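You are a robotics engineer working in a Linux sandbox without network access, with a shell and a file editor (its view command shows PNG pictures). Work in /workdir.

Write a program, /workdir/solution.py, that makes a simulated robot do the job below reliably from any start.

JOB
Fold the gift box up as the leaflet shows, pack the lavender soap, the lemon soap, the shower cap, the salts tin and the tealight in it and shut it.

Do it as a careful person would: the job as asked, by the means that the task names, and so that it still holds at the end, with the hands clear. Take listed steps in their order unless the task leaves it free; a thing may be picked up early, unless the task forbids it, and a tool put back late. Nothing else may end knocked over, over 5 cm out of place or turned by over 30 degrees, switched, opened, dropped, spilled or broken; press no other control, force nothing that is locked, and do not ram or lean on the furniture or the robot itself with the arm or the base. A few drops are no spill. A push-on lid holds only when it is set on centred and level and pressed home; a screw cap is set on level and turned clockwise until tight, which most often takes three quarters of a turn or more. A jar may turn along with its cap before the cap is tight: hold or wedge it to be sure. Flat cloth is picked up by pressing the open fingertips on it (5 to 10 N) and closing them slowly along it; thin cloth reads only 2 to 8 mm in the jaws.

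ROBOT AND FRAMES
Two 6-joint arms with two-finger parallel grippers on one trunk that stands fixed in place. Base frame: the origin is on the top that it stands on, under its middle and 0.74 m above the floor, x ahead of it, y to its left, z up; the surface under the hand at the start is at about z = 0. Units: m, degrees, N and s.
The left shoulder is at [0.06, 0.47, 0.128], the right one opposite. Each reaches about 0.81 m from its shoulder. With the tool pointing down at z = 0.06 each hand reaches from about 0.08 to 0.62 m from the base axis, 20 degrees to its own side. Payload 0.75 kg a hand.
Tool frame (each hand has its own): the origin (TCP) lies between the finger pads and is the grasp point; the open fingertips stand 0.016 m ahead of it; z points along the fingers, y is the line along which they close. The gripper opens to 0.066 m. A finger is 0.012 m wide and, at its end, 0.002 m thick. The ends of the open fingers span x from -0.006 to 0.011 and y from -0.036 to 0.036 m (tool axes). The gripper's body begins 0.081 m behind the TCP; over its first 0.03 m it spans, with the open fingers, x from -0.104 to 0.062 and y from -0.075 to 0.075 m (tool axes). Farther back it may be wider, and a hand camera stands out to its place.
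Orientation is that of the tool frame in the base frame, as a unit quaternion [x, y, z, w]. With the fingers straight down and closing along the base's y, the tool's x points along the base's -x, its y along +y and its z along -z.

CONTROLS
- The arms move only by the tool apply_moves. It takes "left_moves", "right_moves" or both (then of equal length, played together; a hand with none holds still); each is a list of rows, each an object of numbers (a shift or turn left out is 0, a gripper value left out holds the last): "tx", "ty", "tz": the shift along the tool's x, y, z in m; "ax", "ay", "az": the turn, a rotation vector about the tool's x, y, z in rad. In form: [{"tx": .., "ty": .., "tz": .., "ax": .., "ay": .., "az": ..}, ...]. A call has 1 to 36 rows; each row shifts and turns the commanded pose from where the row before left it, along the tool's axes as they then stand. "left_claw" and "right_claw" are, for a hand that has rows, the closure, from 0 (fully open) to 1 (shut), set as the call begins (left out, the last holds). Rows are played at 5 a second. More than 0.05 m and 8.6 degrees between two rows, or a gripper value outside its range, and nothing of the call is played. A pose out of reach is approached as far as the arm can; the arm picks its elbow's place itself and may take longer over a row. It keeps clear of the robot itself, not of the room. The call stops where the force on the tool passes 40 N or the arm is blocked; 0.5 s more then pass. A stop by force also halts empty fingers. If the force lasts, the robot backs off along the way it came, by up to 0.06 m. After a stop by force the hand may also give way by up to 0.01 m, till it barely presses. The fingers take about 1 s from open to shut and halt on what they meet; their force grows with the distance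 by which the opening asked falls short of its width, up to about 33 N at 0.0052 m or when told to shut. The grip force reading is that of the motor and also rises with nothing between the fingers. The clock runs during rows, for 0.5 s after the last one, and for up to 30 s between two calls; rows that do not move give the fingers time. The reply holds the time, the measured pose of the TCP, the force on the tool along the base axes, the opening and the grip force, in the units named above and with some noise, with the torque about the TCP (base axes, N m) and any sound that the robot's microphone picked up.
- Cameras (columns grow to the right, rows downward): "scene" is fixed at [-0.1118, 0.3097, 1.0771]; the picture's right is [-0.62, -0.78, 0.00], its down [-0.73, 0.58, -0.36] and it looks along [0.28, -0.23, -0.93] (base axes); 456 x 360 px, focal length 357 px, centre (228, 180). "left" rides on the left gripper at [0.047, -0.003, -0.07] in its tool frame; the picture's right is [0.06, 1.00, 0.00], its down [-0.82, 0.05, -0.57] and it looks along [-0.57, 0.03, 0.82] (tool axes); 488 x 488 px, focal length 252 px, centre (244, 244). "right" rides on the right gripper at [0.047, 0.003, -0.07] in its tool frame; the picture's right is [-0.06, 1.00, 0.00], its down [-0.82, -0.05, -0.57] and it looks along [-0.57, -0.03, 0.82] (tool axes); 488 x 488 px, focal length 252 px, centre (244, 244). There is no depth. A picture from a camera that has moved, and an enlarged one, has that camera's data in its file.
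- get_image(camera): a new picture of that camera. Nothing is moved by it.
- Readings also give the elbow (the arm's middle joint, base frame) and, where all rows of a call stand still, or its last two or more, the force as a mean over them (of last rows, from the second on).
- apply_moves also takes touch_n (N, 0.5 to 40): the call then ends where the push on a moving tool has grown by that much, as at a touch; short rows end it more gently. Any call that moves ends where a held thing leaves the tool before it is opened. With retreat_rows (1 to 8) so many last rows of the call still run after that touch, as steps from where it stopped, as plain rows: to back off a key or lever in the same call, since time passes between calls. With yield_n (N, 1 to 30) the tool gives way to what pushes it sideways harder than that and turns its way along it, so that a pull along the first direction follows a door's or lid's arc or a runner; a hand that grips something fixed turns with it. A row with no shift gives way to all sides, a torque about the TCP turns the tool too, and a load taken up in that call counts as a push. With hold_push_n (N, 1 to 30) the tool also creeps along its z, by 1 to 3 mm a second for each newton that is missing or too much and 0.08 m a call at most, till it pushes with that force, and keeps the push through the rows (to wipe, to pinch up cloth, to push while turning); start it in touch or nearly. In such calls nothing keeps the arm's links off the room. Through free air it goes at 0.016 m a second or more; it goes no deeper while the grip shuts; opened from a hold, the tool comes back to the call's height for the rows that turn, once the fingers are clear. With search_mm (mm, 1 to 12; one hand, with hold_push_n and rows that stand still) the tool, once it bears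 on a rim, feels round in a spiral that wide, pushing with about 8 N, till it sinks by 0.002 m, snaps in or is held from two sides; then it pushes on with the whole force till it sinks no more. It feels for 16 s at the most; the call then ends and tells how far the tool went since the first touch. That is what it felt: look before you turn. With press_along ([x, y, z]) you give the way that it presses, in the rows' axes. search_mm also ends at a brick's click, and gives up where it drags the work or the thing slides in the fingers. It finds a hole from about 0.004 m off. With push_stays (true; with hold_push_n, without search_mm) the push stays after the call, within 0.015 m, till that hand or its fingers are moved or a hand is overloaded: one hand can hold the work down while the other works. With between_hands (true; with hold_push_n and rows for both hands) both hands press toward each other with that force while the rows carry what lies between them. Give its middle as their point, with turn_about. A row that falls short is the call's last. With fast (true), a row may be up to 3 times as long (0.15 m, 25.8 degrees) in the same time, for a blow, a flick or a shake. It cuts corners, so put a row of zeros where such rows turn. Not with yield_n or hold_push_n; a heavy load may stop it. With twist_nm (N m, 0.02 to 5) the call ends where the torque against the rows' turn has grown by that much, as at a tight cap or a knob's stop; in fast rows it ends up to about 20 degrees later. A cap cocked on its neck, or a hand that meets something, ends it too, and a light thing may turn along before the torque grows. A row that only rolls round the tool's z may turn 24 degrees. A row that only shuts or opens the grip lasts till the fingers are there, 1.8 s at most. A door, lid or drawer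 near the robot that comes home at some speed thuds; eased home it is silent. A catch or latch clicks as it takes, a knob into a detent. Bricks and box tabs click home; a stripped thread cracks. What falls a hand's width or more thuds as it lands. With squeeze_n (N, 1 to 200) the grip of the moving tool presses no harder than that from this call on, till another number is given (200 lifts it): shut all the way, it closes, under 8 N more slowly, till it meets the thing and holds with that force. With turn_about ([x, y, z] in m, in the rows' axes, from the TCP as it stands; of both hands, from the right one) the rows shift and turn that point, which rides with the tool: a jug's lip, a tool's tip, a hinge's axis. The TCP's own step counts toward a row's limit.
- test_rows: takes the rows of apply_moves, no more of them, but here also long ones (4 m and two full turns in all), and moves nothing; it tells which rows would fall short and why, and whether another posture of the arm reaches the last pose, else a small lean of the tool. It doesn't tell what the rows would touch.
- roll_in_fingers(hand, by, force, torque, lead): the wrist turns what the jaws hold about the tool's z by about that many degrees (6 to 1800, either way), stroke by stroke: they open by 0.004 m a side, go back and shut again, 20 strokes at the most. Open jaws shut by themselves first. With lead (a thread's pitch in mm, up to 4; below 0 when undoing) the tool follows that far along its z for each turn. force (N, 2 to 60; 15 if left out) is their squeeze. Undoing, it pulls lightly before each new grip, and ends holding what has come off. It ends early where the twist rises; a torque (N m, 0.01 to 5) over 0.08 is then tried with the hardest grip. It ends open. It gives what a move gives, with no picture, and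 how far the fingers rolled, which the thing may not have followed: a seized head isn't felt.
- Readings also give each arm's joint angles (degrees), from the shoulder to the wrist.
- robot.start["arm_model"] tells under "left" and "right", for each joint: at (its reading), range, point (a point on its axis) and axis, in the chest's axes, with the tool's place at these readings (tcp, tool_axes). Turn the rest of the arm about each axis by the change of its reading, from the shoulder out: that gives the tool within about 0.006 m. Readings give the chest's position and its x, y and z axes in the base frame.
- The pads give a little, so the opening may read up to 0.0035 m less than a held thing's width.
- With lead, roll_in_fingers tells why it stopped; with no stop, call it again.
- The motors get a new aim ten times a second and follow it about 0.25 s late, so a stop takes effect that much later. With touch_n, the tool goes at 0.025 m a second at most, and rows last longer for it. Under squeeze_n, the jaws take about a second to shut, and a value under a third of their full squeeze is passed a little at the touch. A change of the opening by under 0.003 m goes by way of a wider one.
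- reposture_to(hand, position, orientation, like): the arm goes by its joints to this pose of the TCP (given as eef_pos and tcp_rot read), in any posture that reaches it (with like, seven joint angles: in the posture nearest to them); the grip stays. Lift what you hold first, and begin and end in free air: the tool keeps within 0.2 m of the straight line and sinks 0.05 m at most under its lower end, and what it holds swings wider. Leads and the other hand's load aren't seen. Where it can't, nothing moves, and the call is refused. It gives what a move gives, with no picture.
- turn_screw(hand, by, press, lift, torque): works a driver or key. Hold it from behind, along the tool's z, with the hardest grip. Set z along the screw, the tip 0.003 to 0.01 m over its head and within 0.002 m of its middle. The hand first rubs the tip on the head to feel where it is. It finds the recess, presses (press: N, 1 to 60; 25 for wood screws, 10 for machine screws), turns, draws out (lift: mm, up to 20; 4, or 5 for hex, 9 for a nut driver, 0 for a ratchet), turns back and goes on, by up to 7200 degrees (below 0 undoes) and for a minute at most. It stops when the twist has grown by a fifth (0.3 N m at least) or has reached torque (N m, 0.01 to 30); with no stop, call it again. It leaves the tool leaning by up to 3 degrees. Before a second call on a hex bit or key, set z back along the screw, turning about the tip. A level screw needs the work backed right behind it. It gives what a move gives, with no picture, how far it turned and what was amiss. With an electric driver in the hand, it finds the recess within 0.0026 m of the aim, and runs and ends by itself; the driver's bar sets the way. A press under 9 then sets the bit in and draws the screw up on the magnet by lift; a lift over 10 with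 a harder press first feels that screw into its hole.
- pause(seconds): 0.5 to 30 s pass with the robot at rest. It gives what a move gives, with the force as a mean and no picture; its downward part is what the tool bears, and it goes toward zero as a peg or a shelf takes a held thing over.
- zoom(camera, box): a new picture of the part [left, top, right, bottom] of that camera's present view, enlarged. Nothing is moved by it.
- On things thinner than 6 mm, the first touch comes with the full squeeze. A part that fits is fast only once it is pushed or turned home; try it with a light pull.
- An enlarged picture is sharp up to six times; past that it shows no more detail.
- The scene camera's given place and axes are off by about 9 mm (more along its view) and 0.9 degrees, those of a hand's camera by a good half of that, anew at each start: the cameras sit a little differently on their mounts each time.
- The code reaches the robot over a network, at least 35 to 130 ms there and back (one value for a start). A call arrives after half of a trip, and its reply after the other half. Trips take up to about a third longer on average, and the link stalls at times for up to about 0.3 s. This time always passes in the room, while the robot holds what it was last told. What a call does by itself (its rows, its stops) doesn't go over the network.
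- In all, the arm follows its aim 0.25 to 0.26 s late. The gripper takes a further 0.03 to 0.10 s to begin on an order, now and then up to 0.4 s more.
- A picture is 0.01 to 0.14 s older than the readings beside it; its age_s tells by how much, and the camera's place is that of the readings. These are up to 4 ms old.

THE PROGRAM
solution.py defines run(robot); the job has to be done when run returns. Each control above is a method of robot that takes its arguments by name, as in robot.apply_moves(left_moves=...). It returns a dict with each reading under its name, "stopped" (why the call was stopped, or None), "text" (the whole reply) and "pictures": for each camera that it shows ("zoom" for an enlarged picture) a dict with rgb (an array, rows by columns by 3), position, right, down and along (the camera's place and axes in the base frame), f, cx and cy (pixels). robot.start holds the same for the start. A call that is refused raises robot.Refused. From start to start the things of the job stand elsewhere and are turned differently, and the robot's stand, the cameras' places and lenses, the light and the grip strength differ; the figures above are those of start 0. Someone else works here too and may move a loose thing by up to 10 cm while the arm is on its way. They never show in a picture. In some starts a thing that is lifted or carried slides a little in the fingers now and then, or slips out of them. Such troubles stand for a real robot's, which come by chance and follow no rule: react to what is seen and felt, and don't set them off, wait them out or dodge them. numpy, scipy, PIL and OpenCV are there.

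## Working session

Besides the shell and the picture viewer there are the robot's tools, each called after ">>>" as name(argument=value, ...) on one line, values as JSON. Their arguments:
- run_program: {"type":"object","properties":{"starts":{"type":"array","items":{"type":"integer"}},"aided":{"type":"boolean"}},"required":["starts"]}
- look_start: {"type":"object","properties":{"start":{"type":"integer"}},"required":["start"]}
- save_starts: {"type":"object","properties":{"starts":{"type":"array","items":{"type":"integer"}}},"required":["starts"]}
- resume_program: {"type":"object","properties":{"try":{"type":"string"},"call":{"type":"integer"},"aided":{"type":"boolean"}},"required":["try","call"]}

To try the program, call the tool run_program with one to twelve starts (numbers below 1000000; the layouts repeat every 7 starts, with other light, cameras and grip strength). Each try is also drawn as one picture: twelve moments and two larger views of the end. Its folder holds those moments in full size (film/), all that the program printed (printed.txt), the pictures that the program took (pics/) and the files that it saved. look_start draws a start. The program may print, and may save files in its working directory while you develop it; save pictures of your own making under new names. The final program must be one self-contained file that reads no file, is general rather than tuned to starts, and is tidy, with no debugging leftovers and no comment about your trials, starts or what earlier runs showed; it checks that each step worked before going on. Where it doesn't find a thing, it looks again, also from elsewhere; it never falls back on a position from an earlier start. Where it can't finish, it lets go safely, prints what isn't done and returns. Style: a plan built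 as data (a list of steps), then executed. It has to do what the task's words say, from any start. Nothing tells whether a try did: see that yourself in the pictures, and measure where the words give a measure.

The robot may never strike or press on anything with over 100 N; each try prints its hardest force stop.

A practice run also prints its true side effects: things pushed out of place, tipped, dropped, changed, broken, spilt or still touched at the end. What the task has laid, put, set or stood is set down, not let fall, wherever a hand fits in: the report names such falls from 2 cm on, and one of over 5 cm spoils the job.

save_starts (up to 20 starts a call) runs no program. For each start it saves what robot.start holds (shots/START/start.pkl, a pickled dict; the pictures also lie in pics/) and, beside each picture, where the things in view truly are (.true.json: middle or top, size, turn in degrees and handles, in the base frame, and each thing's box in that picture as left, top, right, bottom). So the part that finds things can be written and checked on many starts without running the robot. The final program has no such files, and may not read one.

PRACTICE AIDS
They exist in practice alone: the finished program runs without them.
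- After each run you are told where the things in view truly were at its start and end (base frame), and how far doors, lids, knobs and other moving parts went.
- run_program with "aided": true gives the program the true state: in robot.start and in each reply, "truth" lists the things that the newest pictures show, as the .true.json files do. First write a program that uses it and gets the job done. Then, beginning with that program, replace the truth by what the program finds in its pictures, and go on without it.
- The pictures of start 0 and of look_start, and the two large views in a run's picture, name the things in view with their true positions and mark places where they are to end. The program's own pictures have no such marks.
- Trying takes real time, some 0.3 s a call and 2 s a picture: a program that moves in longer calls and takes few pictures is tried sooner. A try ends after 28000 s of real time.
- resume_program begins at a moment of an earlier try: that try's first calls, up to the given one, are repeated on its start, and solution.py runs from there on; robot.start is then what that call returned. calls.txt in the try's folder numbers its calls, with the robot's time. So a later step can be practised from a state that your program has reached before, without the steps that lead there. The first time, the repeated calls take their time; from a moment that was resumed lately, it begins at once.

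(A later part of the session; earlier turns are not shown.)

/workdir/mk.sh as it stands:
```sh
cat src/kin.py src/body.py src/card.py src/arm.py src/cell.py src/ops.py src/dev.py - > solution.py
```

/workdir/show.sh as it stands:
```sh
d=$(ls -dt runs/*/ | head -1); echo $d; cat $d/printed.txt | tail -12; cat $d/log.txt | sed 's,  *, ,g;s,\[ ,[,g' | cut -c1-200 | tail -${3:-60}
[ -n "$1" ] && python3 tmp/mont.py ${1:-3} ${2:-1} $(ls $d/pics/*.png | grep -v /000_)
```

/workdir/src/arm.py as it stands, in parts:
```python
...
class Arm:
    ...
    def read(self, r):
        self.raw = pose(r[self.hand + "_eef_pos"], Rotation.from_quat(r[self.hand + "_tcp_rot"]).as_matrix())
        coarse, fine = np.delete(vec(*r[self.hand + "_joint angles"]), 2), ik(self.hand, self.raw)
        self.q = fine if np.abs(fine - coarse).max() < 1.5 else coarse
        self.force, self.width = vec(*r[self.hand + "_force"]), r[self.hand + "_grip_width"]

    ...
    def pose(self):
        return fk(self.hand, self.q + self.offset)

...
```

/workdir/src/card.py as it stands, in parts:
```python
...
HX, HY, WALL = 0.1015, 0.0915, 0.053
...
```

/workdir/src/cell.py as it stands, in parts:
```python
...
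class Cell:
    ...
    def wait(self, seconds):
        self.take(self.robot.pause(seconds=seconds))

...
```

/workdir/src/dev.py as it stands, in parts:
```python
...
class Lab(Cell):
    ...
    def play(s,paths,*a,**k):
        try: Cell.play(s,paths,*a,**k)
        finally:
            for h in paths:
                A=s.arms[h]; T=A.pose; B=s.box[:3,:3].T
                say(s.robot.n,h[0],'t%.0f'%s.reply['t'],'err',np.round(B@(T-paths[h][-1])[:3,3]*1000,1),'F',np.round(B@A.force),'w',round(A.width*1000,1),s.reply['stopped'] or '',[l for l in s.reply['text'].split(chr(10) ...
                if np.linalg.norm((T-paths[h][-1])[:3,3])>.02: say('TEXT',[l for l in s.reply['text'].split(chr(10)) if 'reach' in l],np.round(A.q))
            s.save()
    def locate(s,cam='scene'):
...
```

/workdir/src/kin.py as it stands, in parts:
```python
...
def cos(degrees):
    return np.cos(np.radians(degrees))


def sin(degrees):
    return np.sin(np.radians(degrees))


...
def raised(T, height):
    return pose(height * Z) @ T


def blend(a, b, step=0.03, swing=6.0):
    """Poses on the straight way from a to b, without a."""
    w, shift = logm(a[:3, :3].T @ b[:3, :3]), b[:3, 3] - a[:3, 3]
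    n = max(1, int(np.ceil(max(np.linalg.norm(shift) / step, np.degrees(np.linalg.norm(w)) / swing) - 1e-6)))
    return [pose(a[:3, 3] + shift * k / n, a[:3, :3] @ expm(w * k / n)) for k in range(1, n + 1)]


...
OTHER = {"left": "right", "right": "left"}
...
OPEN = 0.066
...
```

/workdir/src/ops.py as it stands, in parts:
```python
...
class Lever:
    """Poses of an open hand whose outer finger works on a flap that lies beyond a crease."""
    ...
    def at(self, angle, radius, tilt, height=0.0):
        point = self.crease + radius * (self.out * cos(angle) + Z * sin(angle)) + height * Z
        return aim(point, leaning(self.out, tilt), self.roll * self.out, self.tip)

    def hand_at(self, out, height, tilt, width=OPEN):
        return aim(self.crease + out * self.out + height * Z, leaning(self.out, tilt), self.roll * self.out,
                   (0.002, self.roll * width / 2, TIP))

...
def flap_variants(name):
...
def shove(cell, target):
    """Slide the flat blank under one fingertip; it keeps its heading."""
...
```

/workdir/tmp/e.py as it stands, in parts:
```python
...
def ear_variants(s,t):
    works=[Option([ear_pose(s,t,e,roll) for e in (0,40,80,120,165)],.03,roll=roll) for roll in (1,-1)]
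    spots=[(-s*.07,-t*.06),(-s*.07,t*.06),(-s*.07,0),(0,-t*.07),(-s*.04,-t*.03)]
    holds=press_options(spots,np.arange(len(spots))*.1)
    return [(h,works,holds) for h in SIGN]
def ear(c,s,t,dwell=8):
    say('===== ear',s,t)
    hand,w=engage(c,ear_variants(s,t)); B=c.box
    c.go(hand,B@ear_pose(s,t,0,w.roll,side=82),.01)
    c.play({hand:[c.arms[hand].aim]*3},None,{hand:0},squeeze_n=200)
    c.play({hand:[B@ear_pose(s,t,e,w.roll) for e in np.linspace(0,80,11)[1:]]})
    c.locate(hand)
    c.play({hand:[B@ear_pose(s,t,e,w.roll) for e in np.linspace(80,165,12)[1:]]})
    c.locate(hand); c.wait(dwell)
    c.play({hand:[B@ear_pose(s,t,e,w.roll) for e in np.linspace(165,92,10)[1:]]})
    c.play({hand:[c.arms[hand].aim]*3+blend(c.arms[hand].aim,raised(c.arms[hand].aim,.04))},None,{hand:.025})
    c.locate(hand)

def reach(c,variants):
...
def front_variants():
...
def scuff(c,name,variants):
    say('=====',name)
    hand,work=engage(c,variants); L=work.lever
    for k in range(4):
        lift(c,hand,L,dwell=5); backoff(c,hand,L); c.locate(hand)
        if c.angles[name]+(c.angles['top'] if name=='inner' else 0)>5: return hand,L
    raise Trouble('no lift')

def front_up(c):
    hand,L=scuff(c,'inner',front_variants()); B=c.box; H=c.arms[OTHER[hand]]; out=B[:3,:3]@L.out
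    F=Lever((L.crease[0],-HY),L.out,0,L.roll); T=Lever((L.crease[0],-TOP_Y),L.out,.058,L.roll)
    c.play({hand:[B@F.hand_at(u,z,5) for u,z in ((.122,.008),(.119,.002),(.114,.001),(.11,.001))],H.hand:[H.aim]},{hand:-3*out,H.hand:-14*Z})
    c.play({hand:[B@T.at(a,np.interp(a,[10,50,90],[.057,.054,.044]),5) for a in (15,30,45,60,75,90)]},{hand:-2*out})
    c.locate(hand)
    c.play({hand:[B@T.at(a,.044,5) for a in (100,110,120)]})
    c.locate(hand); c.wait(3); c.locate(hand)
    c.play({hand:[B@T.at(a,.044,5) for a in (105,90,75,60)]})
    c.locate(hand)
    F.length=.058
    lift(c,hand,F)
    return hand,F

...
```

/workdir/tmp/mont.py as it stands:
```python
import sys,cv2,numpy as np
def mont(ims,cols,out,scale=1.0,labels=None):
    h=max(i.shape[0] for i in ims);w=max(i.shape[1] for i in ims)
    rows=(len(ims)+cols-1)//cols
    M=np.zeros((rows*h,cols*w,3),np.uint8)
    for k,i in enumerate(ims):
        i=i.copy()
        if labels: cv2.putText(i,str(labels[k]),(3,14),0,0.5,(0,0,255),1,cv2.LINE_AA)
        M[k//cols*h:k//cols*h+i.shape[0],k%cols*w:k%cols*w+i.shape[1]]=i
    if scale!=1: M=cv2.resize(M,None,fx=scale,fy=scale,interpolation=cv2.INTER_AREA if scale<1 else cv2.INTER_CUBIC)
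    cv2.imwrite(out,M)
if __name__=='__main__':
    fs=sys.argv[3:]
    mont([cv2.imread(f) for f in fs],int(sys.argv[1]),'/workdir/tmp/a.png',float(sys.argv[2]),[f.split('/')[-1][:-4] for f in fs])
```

```bash
cd /workdir
python3 - <<'EOF'
s=open('tmp/x1.py').read()
s=s[:s.index('def front_up')]
s=s.replace("def ear(c,s,t,dwell=8):","def ear(c,s,t,dwell=4,top=165):").replace("np.linspace(80,165,12)[1:]]","np.linspace(80,top,int((top-80)/8)+2)[1:]]").replace("np.linspace(165,92,10)[1:]]","np.linspace(top,90,int((top-90)/8)+2)[1:]]")
s+='''
def mid(F,u,z,t=0): return F.hand_at(u,z,t,0)
def front_up(c):
    hand,L=scuff(c,'inner',front_variants()); B=c.box; H=c.arms[OTHER[hand]]; out=B[:3,:3]@L.out
    F=Lever((L.crease[0],-HY),L.out,0,L.roll)
    c.play({hand:[B@F.hand_at(u,z,5) for u,z in ((.122,.008),(.119,.002),(.114,.001),(.11,.001))],H.hand:[H.aim]},{hand:-3*out,H.hand:-14*Z})
    c.play({hand:[B@F.hand_at(u,z,5) for u,z in ((.107,.014),(.099,.028),(.091,.038),(.085,.042))]},{hand:-3*out})
    c.locate(hand)
    c.play({hand:[B@mid(F,.055,.03),B@mid(F,.058,.017)]})
    c.play({hand:[c.arms[hand].aim]*5},None,{hand:0},squeeze_n=200); c.locate(hand)
    c.play({hand:[B@mid(F,u,z,t) for u,z,t in ((.055,.019,-5),(.051,.02,-10),(.047,.02,-15),(.046,.02,-20))],H.hand:[H.aim]},{hand:-12*out,H.hand:6*out-14*Z}); c.locate(hand)
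    c.wait(2); c.locate(hand)
    c.play({hand:[B@mid(F,.054*cos(a)-.007*sin(a),.02+.053*sin(a),-20+a/4) for a in (0,12,24,36,48)],H.hand:[H.aim]},{H.hand:-14*Z}); c.locate(hand)
    c.play({hand:[c.arms[hand].aim]*3+[B@F.hand_at(.064,z,5) for z in (.04,.025,.012)]},None,{hand:OPEN}); c.locate(hand)
    return hand,F
def front_roll(c,hand,F):
    B=c.box; H=c.arms[OTHER[hand]]; out=B[:3,:3]@F.out
    c.play({hand:[B@F.hand_at(u,z,8) for u,z in ((.052,.013),(.045,.022),(.035,.032),(.024,.039),(.013,.042),(.006,.042))]})
    c.locate(hand)
    c.play({hand:[B@F.hand_at(.006,.042,t) for t in (15,22,29,35,40)]})
    c.locate(hand)
    for w in (.055,.045,.038):
        c.play({hand:[B@F.hand_at(.006,.042,40,w)]},None,{hand:w})
    c.locate(hand)
    for t,z,w in ((25,.040,.034),(14,.036,.031),(6,.031,.026),(0,.027,.02),(0,.024,.014)):
        c.play({hand:blend(c.arms[hand].aim,B@F.hand_at(.004,z,t,w))},None,{hand:w})
        c.locate(hand)
    c.play({hand:[B@F.hand_at(.0015,.02,0,.0095)]*4},None,{hand:0})
    c.locate(hand)
    c.play({hand:[c.arms[hand].aim]*3+blend(c.arms[hand].aim,raised(c.arms[hand].aim,.06))},None,{hand:.03})
    c.locate(hand)
def side(c,name,top,dwell):
    hand,L=scuff(c,name,flap_variants(name)); B=c.box; out=B[:3,:3]@L.out; r=L.length; H=c.arms[OTHER[hand]]
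    c.play({hand:[B@L.at(0,r+.011,5,.008),B@L.at(0,r+.008,5,.002),B@L.at(0,r+.004,5,.001),B@L.at(0,r,5,.001)],H.hand:[H.aim]},{hand:-3*out,H.hand:-14*Z})
    path=[B@L.at(a,np.interp(a,[0,40,90],[r,r-.005,r-.012]),np.interp(a,[40,90],[5,10]),.001) for a in np.linspace(0,top,13)[1:]]
    c.play({hand:path},{hand:-2*out})
    c.locate(hand); c.wait(dwell)
    c.play({hand:[B@L.at(a,r-.012,10,.0015) for a in np.linspace(top,80,5)[1:]]+[B@L.at(75,r+.025,10)]})
    c.locate(hand)
'''
open('tmp/x1.py','w').write(s)
EOF
cat tmp/x1.py - > tmp/e.py <<'EOF'
def run(robot):
    c=Lab(robot,('021_start4',6))
    c.items.pop('salts tin',0)
    shove(c,pose((.024,.012,0))@c.box); c.locate()
    side(c,'side+',152,10); side(c,'side-',160,3)
    for s in (1,-1):
        reach(c,ear_variants(s,-1)); ear(c,s,-1,2,140)
    reach(c,front_variants()); hand,F=front_up(c); front_roll(c,hand,F)
EOF
sh mk.sh < tmp/e.py
```

```text
(no output)
```

>>> resume_program(try="021_start4", call=6, aided=true)

```text
start 4: the program ran to its end; ended at 191 s after 111 calls; force stops 0; side effects: welcome is still touched; welcome front is still touched; welcome inner is still touched; picture: runs/039_start4/film.png
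truly, at the start (base frame, m): gift box middle [0.229, -0.203, 0.002], turned -8.0 degrees; lavender soap middle [0.191, 0.353, 0.01], turned 120.0 degrees; gift box inside top [0.229, -0.201, 0.003], turned -8.0 degrees; lemon soap middle [0.132, 0.243, 0.01], turned -162.0 degrees; shower cap middle [0.236, 0.468, 0.009], turned -178.0 degrees; salts tin middle [0.221, 0.24, 0.01], turned 62.0 degrees; tealight middle [0.394, 0.271, 0.009], turned 116.0 degrees; gift box right front ear middle [0.339, -0.337, 0.002], turned to -0.0 degrees (shut 90.0, open 0.0); gift box inner wall middle [0.204, -0.379, 0.002], turned to -0.0 degrees (shut 90.0, open 0.0); gift box wall top middle [0.208, -0.35, 0.002], turned to -0.0 degrees (shut 90.0, open 0.0); gift box front wall middle [0.212, -0.32, 0.002], turned to -0.0 degrees (shut 90.0, open 0.0); gift box right side middle [0.355, -0.221, 0.002], turned to 0.0 degrees (shut 90.0, open 0.0); gift box left front ear middle [0.085, -0.301, 0.002], turned to -0.0 degrees (shut 90.0, open 0.0); gift box right back ear middle [0.372, -0.105, 0.002], turned to 0.0 degrees (shut 90.0, open 0.0)
truly, at the end (base frame, m): gift box middle [0.267, -0.165, 0.027], turned -8.0 degrees; lavender soap middle [0.191, 0.353, 0.01], turned 120.0 degrees; gift box inside top [0.268, -0.163, 0.028], turned -8.0 degrees; lemon soap middle [0.132, 0.243, 0.01], turned -162.0 degrees; shower cap middle [0.236, 0.468, 0.009], turned -178.0 degrees; salts tin middle [0.221, 0.24, 0.01], turned 62.0 degrees; tealight middle [0.394, 0.271, 0.009], turned 116.0 degrees; gift box inner wall middle [0.257, -0.24, 0.097], turned to 58.9 degrees (shut 90.0, open 0.0); gift box wall top middle [0.253, -0.268, 0.099], turned to 59.9 degrees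 (shut 90.0, open 0.0); gift box front wall middle [0.254, -0.262, 0.072], turned to 59.6 degrees (shut 90.0, open 0.0); gift box back wall middle [0.283, -0.05, 0.005], turned to 6.4 degrees (shut 90.0, open 0.0); gift box right back ear middle [0.387, -0.06, 0.029], turned to -6.8 degrees (shut 90.0, open 0.0); gift box right side middle [0.368, -0.173, 0.053], turned to 91.9 degrees (shut 90.0, open 0.0); gift box left side middle [0.168, -0.146, 0.053], turned to 91.9 degrees (shut 90.0, open 0.0); gift box lid middle [0.299, 0.062, 0.002], turned to 5.5 degrees (shut 90.0, open 0.0); gift box right lid wing middle [0.416, 0.049, 0.002], turned to 0.0 degrees (shut 90.0, open 0.0)
truly, parts that move: gift box right front ear turns from 90 (shut) to 0 (open) degrees: -0 at the start, -19 to 139.5 on the way, 88.8 at the end; gift box inner wall turns from 90 (shut) to 0 (open) degrees: -0 at the start, -0 to 58.9 on the way, 58.9 at the end; gift box wall top turns from 90 (shut) to 0 (open) degrees: -0 at the start, -0 to 94 on the way, 59.9 at the end; gift box front wall turns from 90 (shut) to 0 (open) degrees: -0 at the start, -0 to 80.4 on the way, 59.6 at the end; gift box right side turns from 90 (shut) to 0 (open) degrees: 0 at the start, 0 to 143.1 on the way, 91.9 at the end; gift box left front ear turns from 90 (shut) to 0 (open) degrees: -0 at the start, -30.7 to 139 on the way, 89 at the end; gift box right back ear turns from 90 (shut) to 0 (open) degrees: 0 at the start, -19 to 0.1 on the way, -6.8 at the end; gift box back wall turns from 90 (shut) to 0 (open) degrees: -0 at the start, -0 to 6.4 on the way, 6.4 at the end
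```

```bash
cd /workdir; sh show.sh "" 0.5 200 | awk '/\*|==|shove|TEXT|click|Trouble/ || NR>95'
```

```text
 * 11 scene [0.269 -0.16 ] -6.3 0 {}
===== side+
 * 18 right [0.268 -0.163] -6.9 0 {'side+': 6.1}
 * 20 right [0.269 -0.163] -6.9 0 {}
 * 23 right [0.268 -0.163] -6.9 0 {'side+': 141.4, 'front ear+': -13.8, 'back ear+': -13.8}
 * 26 right [0.268 -0.163] -6.9 0 {'side+': 84.8, 'front ear+': -6.4, 'back ear+': -6.4}
===== side-
 * 35 right [0.268 -0.161] -7.4 0 {'side-': 7.5}
 * 37 right [0.269 -0.161] -7.4 0 {}
 * 40 right [0.27 -0.161] -7.6 0 {'side-': 145.8, 'back ear-': -24.4, 'front ear-': -24.4}
 * 43 right [0.27 -0.161] -7.6 0 {'side-': 84.1, 'back ear-': -12.5, 'front ear-': -12.6}
===== ear 1 -1
 * 51 right [0.269 -0.159] -7.4 0 {'front ear+': 79.1, 'side+': 88.8}
 * 53 right [0.269 -0.16 ] -7.6 0 {'front ear+': 139.0}
 * 57 right [0.269 -0.16 ] -7.6 0 {'front ear+': 78.4, 'side+': 85.1}
===== ear -1 -1
 * 65 right [0.269 -0.161] -8.0 0 {'front ear-': 79.5, 'side-': 88.6}
 * 67 right [0.269 -0.161] -8.0 0 {'front ear-': 138.8, 'side-': 86.3}
 * 71 right [0.269 -0.162] -8.0 0 {'front ear-': 78.2, 'side-': 84.4}
===== inner
 * 79 right [0.269 -0.161] -7.6 0 {'inner': 16.0, 'top': 21.1, 'front': 0.6}
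 * 81 right [0.269 -0.161] -7.6 0 {'inner': 1.1, 'top': 4.5, 'front': 0.1}
 * 84 right [0.269 -0.161] -7.6 0 {'inner': 20.3, 'top': 37.4}
86 r t159 err [0.4 1.1 0.3] F [-0. -1. -0.] w 2.7 
 * 87 right [0.269 -0.161] -7.6 0 {'inner': 23.5, 'top': 55.0, 'front': 5.6}
88 r t161 err [1. -1.7 2.1] F [-3. -21. 2.] w 2.3 
88 l t161 err [-0.2 0.9 1.8] F [-2. 13. 24.] w 0.0 
 * 89 right [0.269 -0.161] -7.6 0 {'inner': 8.6, 'top': 93.6, 'front': 10.8}
 * 91 right [0.269 -0.161] -7.6 0 {'inner': 7.9, 'top': 94.0}
92 r t166 err [1.7 -4.5 -0.2] F [1. -4. -0.] w 2.1 
92 l t166 err [0.1 1. 2.3] F [-3. 5. 18.] w 0.0 
 * 93 right [0.27 -0.161] -7.6 3 {'inner': 5.2, 'top': 49.9, 'back': 2.9, 'front': 41.9, 'front ear+': 79.3, 'front ear-': 78.9, 'side+': 83.4, 'side-': 83.0}
94 r t168 err [0.5 -1. 1.1] F [-0. -1. 0.] w 65.7 
 * 95 right [0.27 -0.161] -7.6 0 {'top': 51.6, 'front': 17.6, 'inner': 9.0, 'back': 0.2, 'front ear+': 78.4, 'front ear-': 78.2}
96 r t170 err [2.2 -3.2 0.4] F [-0. -6. -1.] w 65.8 
 * 97 right [0.27 -0.161] -7.6 0 {'front': 78.6, 'front ear+': 86.9, 'front ear-': 86.8, 'side+': 79.6}
98 r t173 err [1.2 -0.6 0.5] F [1. -2. -0.] w 65.8 
 * 99 right [0.27 -0.161] -7.6 0 {'front': 80.4, 'front ear+': 87.3, 'front ear-': 87.2, 'side-': 78.9}
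100 r t174 err [1.1 -1.8 0.4] F [-2. -10. 13.] w 63.4 
101 r t176 err [1.3 -2.8 0.7] F [-1. -7. 1.] w 61.6 
102 r t178 err [1.3 -4. 0.9] F [-1. -11. 6.] w 60.6 
 * 103 right [0.27 -0.161] -7.6 0 {'inner': 14.1, 'top': 70.7, 'front': 61.1, 'front ear+': 82.3, 'front ear-': 81.9}
104 r t179 err [1.3 0.3 2.3] F [-3. -3. -0.] w 57.9 
 * 105 right [0.27 -0.161] -7.6 0 {'inner': 18.5, 'top': 76.0, 'front': 66.9, 'front ear+': 91.0, 'front ear-': 92.1}
106 r t181 err [1.2 5.2 6. ] F [-1. 4. -0.] w 57.4 
 * 107 right [0.27 -0.161] -7.6 0 {'inner': 22.9, 'top': 75.6, 'front': 73.4, 'front ear+': 102.0, 'front ear-': 103.3, 'side+': 82.7}
108 r t183 err [1. 2.6 6.7] F [-3. -3. 5.] w 55.5 
 * 109 right [0.27 -0.161] -7.6 0 {'inner': 26.0, 'top': 84.9, 'front': 69.2, 'front ear+': 94.3, 'front ear-': 95.8, 'side+': 90.0}
110 r t184 err [0.9 4.6 9.3] F [-4. -1. 11.] w 54.4 
 * 111 right [0.27 -0.161] -7.6 0 {'inner': 34.9, 'top': 78.2, 'front': 70.1, 'front ear+': 94.9, 'front ear-': 96.4}
112 r t186 err [1.6 7.5 10.1] F [-2. 4. 15.] w 53.7 
 * 113 right [0.27 -0.161] -7.6 0 {'inner': 37.6, 'top': 76.2}
114 r t189 err [1.6 7.3 11. ] F [-1. 3. 16.] w 52.1 
 * 115 right [0.27 -0.161] -7.6 0 {'inner': 54.3, 'top': 63.2, 'front': 70.9, 'front ear+': 89.2, 'front ear-': 90.8}
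116 r t191 err [-1.4 5.3 -4.8] F [2. 9. -12.] w 51.5 
 * 117 right [0.267 -0.165] -8.1 12 {'inner': 58.9, 'top': 59.9, 'front': 59.6, 'back': 6.4, 'front ear+': 88.8, 'front ear-': 89.0, 'back ear+': -6.8, 'side+': 91.9}
```

```bash
cd /workdir; ls; wc -l src/*.py tmp/x1.py
```

```text
lib0.py
mk.sh
old
pics
runs
shots
show.sh
solution.py
src
start0
tmp
   76 src/arm.py
   45 src/body.py
   97 src/card.py
  132 src/cell.py
   54 src/dev.py
   13 src/dev0.py
   44 src/dev1.py
  108 src/dev2.py
  135 src/kin.py
  118 src/ops.py
    4 src/s4.py
  116 tmp/x1.py
  942 total
```

```bash
cd /workdir; cat src/kin.py src/body.py src/card.py
```

```text
import itertools

import cv2
import numpy as np
from scipy.spatial.distance import cdist
from scipy.spatial.transform import Rotation

# ---------------------------------------------------------------- poses (4 x 4, may be stacked)
X, Y, Z = np.eye(3)


def vec(*a):
    return np.array(a, float)


def unit(v):
    return np.asarray(v, float) / np.linalg.norm(v)


def cos(degrees):
    return np.cos(np.radians(degrees))


def sin(degrees):
    return np.sin(np.radians(degrees))


def angle_of(y, x):
    return np.degrees(np.arctan2(y, x))


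def turn(axis, degrees):
    """Rotation about the x, y or z axis (0, 1, 2)."""
    i, j = (axis + 1) % 3, (axis + 2) % 3
    R = np.zeros(np.shape(degrees) + (3, 3))
    R[..., axis, axis] = 1
    R[..., i, i] = R[..., j, j] = cos(degrees)
    R[..., j, i] = sin(degrees)
    R[..., i, j] = -R[..., j, i]
    return R


def expm(w):
    return cv2.Rodrigues(np.asarray(w, float))[0]


def logm(R):
    return Rotation.from_matrix(R).as_rotvec()


def pose(p=(0, 0, 0), R=np.eye(3)):
    T = np.zeros(np.broadcast_shapes(np.shape(p)[:-1], np.shape(R)[:-2]) + (4, 4))
    T[..., :3, :3], T[..., :3, 3], T[..., 3, 3] = R, p, 1
    return T


def flat(x, y, yaw):
    return pose((x, y, 0), turn(2, yaw))


def yaw_of(T):
    return angle_of(T[1, 0], T[0, 0])


def apply(T, points):
    return np.asarray(points) @ T[:3, :3].T + T[:3, 3]


def raised(T, height):
    return pose(height * Z) @ T


def blend(a, b, step=0.03, swing=6.0):
    """Poses on the straight way from a to b, without a."""
    w, shift = logm(a[:3, :3].T @ b[:3, :3]), b[:3, 3] - a[:3, 3]
    n = max(1, int(np.ceil(max(np.linalg.norm(shift) / step, np.degrees(np.linalg.norm(w)) / swing) - 1e-6)))
    return [pose(a[:3, 3] + shift * k / n, a[:3, :3] @ expm(w * k / n)) for k in range(1, n + 1)]


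# ---------------------------------------------------------------- kinematics
SIGN = {"left": -1.0, "right": 1.0}
OTHER = {"left": "right", "right": "left"}
SHOULDER = {hand: vec(0.06, -0.47 * s, 0.128) for hand, s in SIGN.items()}
LOW, HIGH = vec(-150, -90, 20, -110, 12, -172), vec(150, 68, 172, 110, 123, 172)
TIP = 0.016
OPEN = 0.066


def chain(hand, q):
    """Joint points, joint axes and tool pose for six joint angles."""
    s, q = SIGN[hand], np.moveaxis(q, -1, 0)
    R2 = turn(2, s * q[0]) @ turn(1, q[1])
    R3 = R2 @ turn(1, q[2])
    R5 = R3 @ turn(2, s * q[3]) @ turn(1, q[4])
    elbow = SHOULDER[hand] + R2 @ vec(0.06, 0, 0.3)
    wrist = elbow + 0.3 * R3[..., 2]
    shoulder = SHOULDER[hand] + 0 * elbow
    points = np.stack([shoulder, shoulder, elbow, wrist, wrist, wrist], -2)
    axes = np.stack([s * Z + 0 * elbow, R2[..., 1], R2[..., 1], s * R3[..., 2], R5[..., 1], s * R5[..., 2]], -2)
    return points, axes, pose(wrist + 0.2 * R5[..., 2], R5 @ turn(2, s * q[5]))


def fk(hand, q):
    return chain(hand, q)[2]


def ik(hand, T):
    """Joint angles (elbow up) for a tool pose; a pose out of reach gives a stretched elbow."""
    s, R = SIGN[hand], T[..., :3, :3]
    w = T[..., :3, 3] - 0.2 * R[..., 2] - SHOULDER[hand]
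    upper, bend = np.hypot(0.06, 0.3), angle_of(0.06, 0.3)
    r, d = np.hypot(w[..., 0], w[..., 1]), np.linalg.norm(w, axis=-1)

    def corner(a, b, c):
        return np.degrees(np.arccos(np.clip((a * a + b * b - c * c) / (2 * a * b), -1, 1)))
    q1 = s * angle_of(w[..., 1], w[..., 0])
    q2 = angle_of(r, w[..., 2]) - corner(upper, d, 0.3) - bend
    q3 = 180 - corner(upper, 0.3, d) + bend
    M = np.swapaxes(turn(2, s * q1) @ turn(1, q2 + q3), -1, -2) @ R
    return np.stack([q1, q2, q3, s * angle_of(M[..., 1, 2], M[..., 0, 2]),
                     np.degrees(np.arccos(np.clip(M[..., 2, 2], -1, 1))),
                     s * angle_of(M[..., 2, 1], -M[..., 2, 0])], -1)


def aim(point, along, closing, at=(0, 0, TIP)):
    """Tool pose with the fingers along one direction, closing along another, and tool point `at` on a point."""
    z = unit(along)
    y = unit(closing - z * (closing @ z))
    R = np.c_[np.cross(y, z), y, z]
    return pose(point - R @ vec(*at), R)


def leaning(toward, degrees, aside=X, aside_degrees=0):
    """Direction of fingers that point down while the wrist leans toward a side."""
    return unit(-Z - toward * np.tan(np.radians(degrees)) - aside * np.tan(np.radians(aside_degrees)))


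# ---------------------------------------------------------------- clearance
FINGER = np.array([(0.002, 0.002, 0.011, 0.006), (0, 0.006, -0.004, 0.010), (-0.003, 0.011, -0.026, 0.016),
                   (-0.016, 0.016, -0.055, 0.016), (0.016, 0.016, -0.058, 0.016)])
PALM = np.array([(0, 0.045, -0.112, 0.034), (0, -0.045, -0.112, 0.034), (0, 0, -0.118, 0.04),
                 (-0.072, 0, -0.11, 0.035), (0.047, 0, -0.078, 0.02), (0, 0, -0.16, 0.042), (0, 0, -0.2, 0.045)])
FINGERS, HAND = 2 * len(FINGER), 2 * len(FINGER) + len(PALM)
MAST = [((0, 0), 0.055, 0.06), ((0, 0), 0.03, 1.3)]


def balls(hand, q, width):
    """Balls (x, y, z, radius) that cover an arm: fingers first, then palm, forearm and upper arm."""
    points, _, T = chain(hand, q)
    finger = FINGER + (0, width / 2, 0, 0)
    local = np.r_[finger, finger * (1, -1, 1, 1), PALM]
    shoulder, elbow, wrist = (points[..., None, k, :] for k in (1, 2, 3))
    centres = np.concatenate([T[..., None, :3, 3] + local[:, :3] @ np.swapaxes(T[..., :3, :3], -1, -2),
                              wrist + np.linspace(0.2, 1, 5)[:, None] * (elbow - wrist),
                              elbow + np.linspace(0.25, 0.75, 3)[:, None] * (shoulder - elbow)], -2)
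    radii = np.r_[local[:, 3], [0.042] * 5, [0.05] * 3]
    return np.concatenate([centres, radii[:, None] + 0 * centres[..., :1]], -1)


def gap(a, b):
    """For each set of balls in a, the least distance to the balls b."""
    if not len(b):
        return np.ones(a.shape[:-2])
    apart = (cdist(a.reshape(-1, 4)[:, :3], b[:, :3]) - b[:, 3]).min(1)
    return (apart.reshape(a.shape[:-1]) - a[..., 3]).min(-1)


def post_gap(a, xy, radius, top):
    """For each set of balls, the least distance to an upright cylinder."""
    out, up = np.hypot(a[..., 0] - xy[0], a[..., 1] - xy[1]) - radius, a[..., 2] - top
    return (np.where((out > 0) & (up > 0), np.hypot(out, up), np.maximum(out, up)) - a[..., 3]).min(-1)


def own_gap(hand, q, a):
    """Room left to the joint limits (a degree counts as 2 mm), the mast, the arm's base and the table."""
    base = SHOULDER[hand][:2]
    gaps = [0.002 * np.minimum(q - LOW, HIGH - q).min(-1),
            (a[..., FINGERS:, 2] - a[..., FINGERS:, 3]).min(-1) - 0.005,
            post_gap(a[..., :HAND, :], base, 0.12, 0.08), post_gap(a[..., :HAND, :], base, 0.08, 0.18)]
    return np.min(gaps + [post_gap(a, *post) for post in MAST], 0)


# ---------------------------------------------------------------- the blank
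# Box frame: origin under the middle of the floor panel, +y toward the lid, z up.
CARD = 0.003
HX, HY, WALL = 0.1015, 0.0915, 0.053
EAR_Y, TOP_Y, INNER_Y, LID_Y, FLAP_Y, WING_X = 0.0885, 0.1445, 0.151, 0.145, 0.3175, 0.0975


def make_panels():
    """name: (parent, point on the crease, crease axis, outline); folding up turns about the axis."""
    def both(half):
        return [(x, y) for x, y in half] + [(-x, y) for x, y in half[::-1]]
    panels = {
        "floor": (None, None, None, both([(HX, -HY), (HX, HY)])),
        "front": ("floor", (0, -HY), (-1, 0), both([(0.1028, -TOP_Y), (0.1028, -HY)])),
        "top": ("front", (0, -TOP_Y), (-1, 0), both([(0.0988, -INNER_Y), (0.0988, -TOP_Y)])),
        "inner": ("top", (0, -INNER_Y), (-1, 0), both([(0.039, -0.2025), (0.040, -0.2055), (0.072, -0.2055),
                                                       (0.073, -0.2025), (0.097, -0.2025), (0.0988, -INNER_Y)])),
        "back": ("floor", (0, HY), (1, 0), both([(HX, HY), (HX, LID_Y)])),
        "lid": ("back", (0, LID_Y), (1, 0), both([(WING_X, LID_Y), (WING_X, FLAP_Y)])),
        "flap": ("lid", (0, FLAP_Y), (1, 0), both([(0.0917, FLAP_Y), (0.0802, 0.3615)])),
    }
    for s, tag in ((1, "+"), (-1, "-")):
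        def put(points, t=1):
            return [(s * x, t * y) for x, y in points][::s * t]
        panels["side" + tag] = ("floor", (s * HX, 0), (0, -s),
                                put([(HX, -EAR_Y), (0.1544, -EAR_Y), (0.1544, EAR_Y), (HX, EAR_Y)]))
        ear = [(0.1043, EAR_Y), (0.1524, EAR_Y), (0.1524, 0.1283), (0.1428, 0.1483), (0.1043, 0.1483)]
        panels["front ear" + tag] = ("side" + tag, (0, -EAR_Y), (-1, 0), put(ear, -1))
        panels["back ear" + tag] = ("side" + tag, (0, EAR_Y), (1, 0), put(ear))
        panels["wing" + tag] = ("lid", (s * WING_X, 0), (0, -s),
                                put([(WING_X, 0.1515), (0.110, 0.1555), (0.1215, 0.166), (0.132, 0.181),
                                     (0.1419, 0.200), (0.1419, 0.2925), (WING_X, 0.309)]))
    return panels


PANELS = make_panels()
NAMES = list(PANELS)
SLOTS = [[(a, -0.0878), (a, -0.0832), (b, -0.0832), (b, -0.0878)] for a, b in ((0.038, 0.0745), (-0.0745, -0.038))]


def frames(angles):
    """For each panel the pose that takes its flat coordinates into the box frame."""
    out = {"floor": np.eye(4)}
    for name, (parent, point, axis, _) in PANELS.items():
        if parent:
            R, pivot = expm(np.radians(angles.get(name, 0.0)) * vec(*axis, 0)), vec(*point, CARD / 2)
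            out[name] = out[parent] @ pose(pivot - R @ pivot, R)
    return out


def inside(outline, xy, margin=0.0):
    """Which points lie in the convex hull of an outline, at least margin from its rim."""
    hull = cv2.convexHull(np.float32(outline))[:, 0].astype(float)
    edge = np.roll(hull, -1, 0) - hull
    normal = np.c_[edge[:, 1], -edge[:, 0]] / np.linalg.norm(edge, axis=1)[:, None]
    return (xy @ normal.T - (hull * normal).sum(1) < -margin).all(1)


def make_samples(gap=0.005):
    """Points along the panels' edges: panel, place, outward normal, and whether it is a crease."""
    found = []
    rims = [(n, PANELS[n][3]) for n in NAMES] + [("floor", s) for s in SLOTS]
    for name, outline in rims:
        pts = np.array(outline)
        others = [n for n in NAMES if PANELS[n][0] == name or PANELS[name][0] == n]
        for a, b in zip(pts, np.roll(pts, -1, 0)):
            length = np.linalg.norm(b - a)
            n = int(round(length / gap))
            normal = vec(b[1] - a[1], a[0] - b[0]) / length
            for k in range(n if length > 0.004 else 0):
                p = a + (b - a) * (k + 0.5) / n
                meets = [o for o in others if inside(PANELS[o][3], (p + 0.0005 * normal)[None])[0]]
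                if not meets or meets[0] != PANELS[name][0]:
                    found.append((NAMES.index(name), *p, *normal, NAMES.index(meets[0]) if meets else -1))
    found = np.array(found)
    return found[:, 0].astype(int), found[:, 1:3], found[:, 3:5], found[:, 5].astype(int)


S_PANEL, S_XY, S_OUT, S_CREASE = make_samples()


def make_cover(name, gap=0.02):
    """Points that cover a panel."""
    grid = np.mgrid[-0.16:0.16:gap, -0.21:0.37:gap].reshape(2, -1).T
    xy = np.r_[S_XY[S_PANEL == NAMES.index(name)][::3], grid[inside(PANELS[name][3], grid)], PANELS[name][3]]
    return np.c_[xy, np.full(len(xy), CARD / 2)]


COVER = {name: make_cover(name) for name in NAMES}


def card_balls(box, angles):
    places = frames(angles)
    points = np.concatenate([apply(box @ places[name], COVER[name]) for name in NAMES])
    return np.c_[points, np.full(len(points), 0.003)]
```

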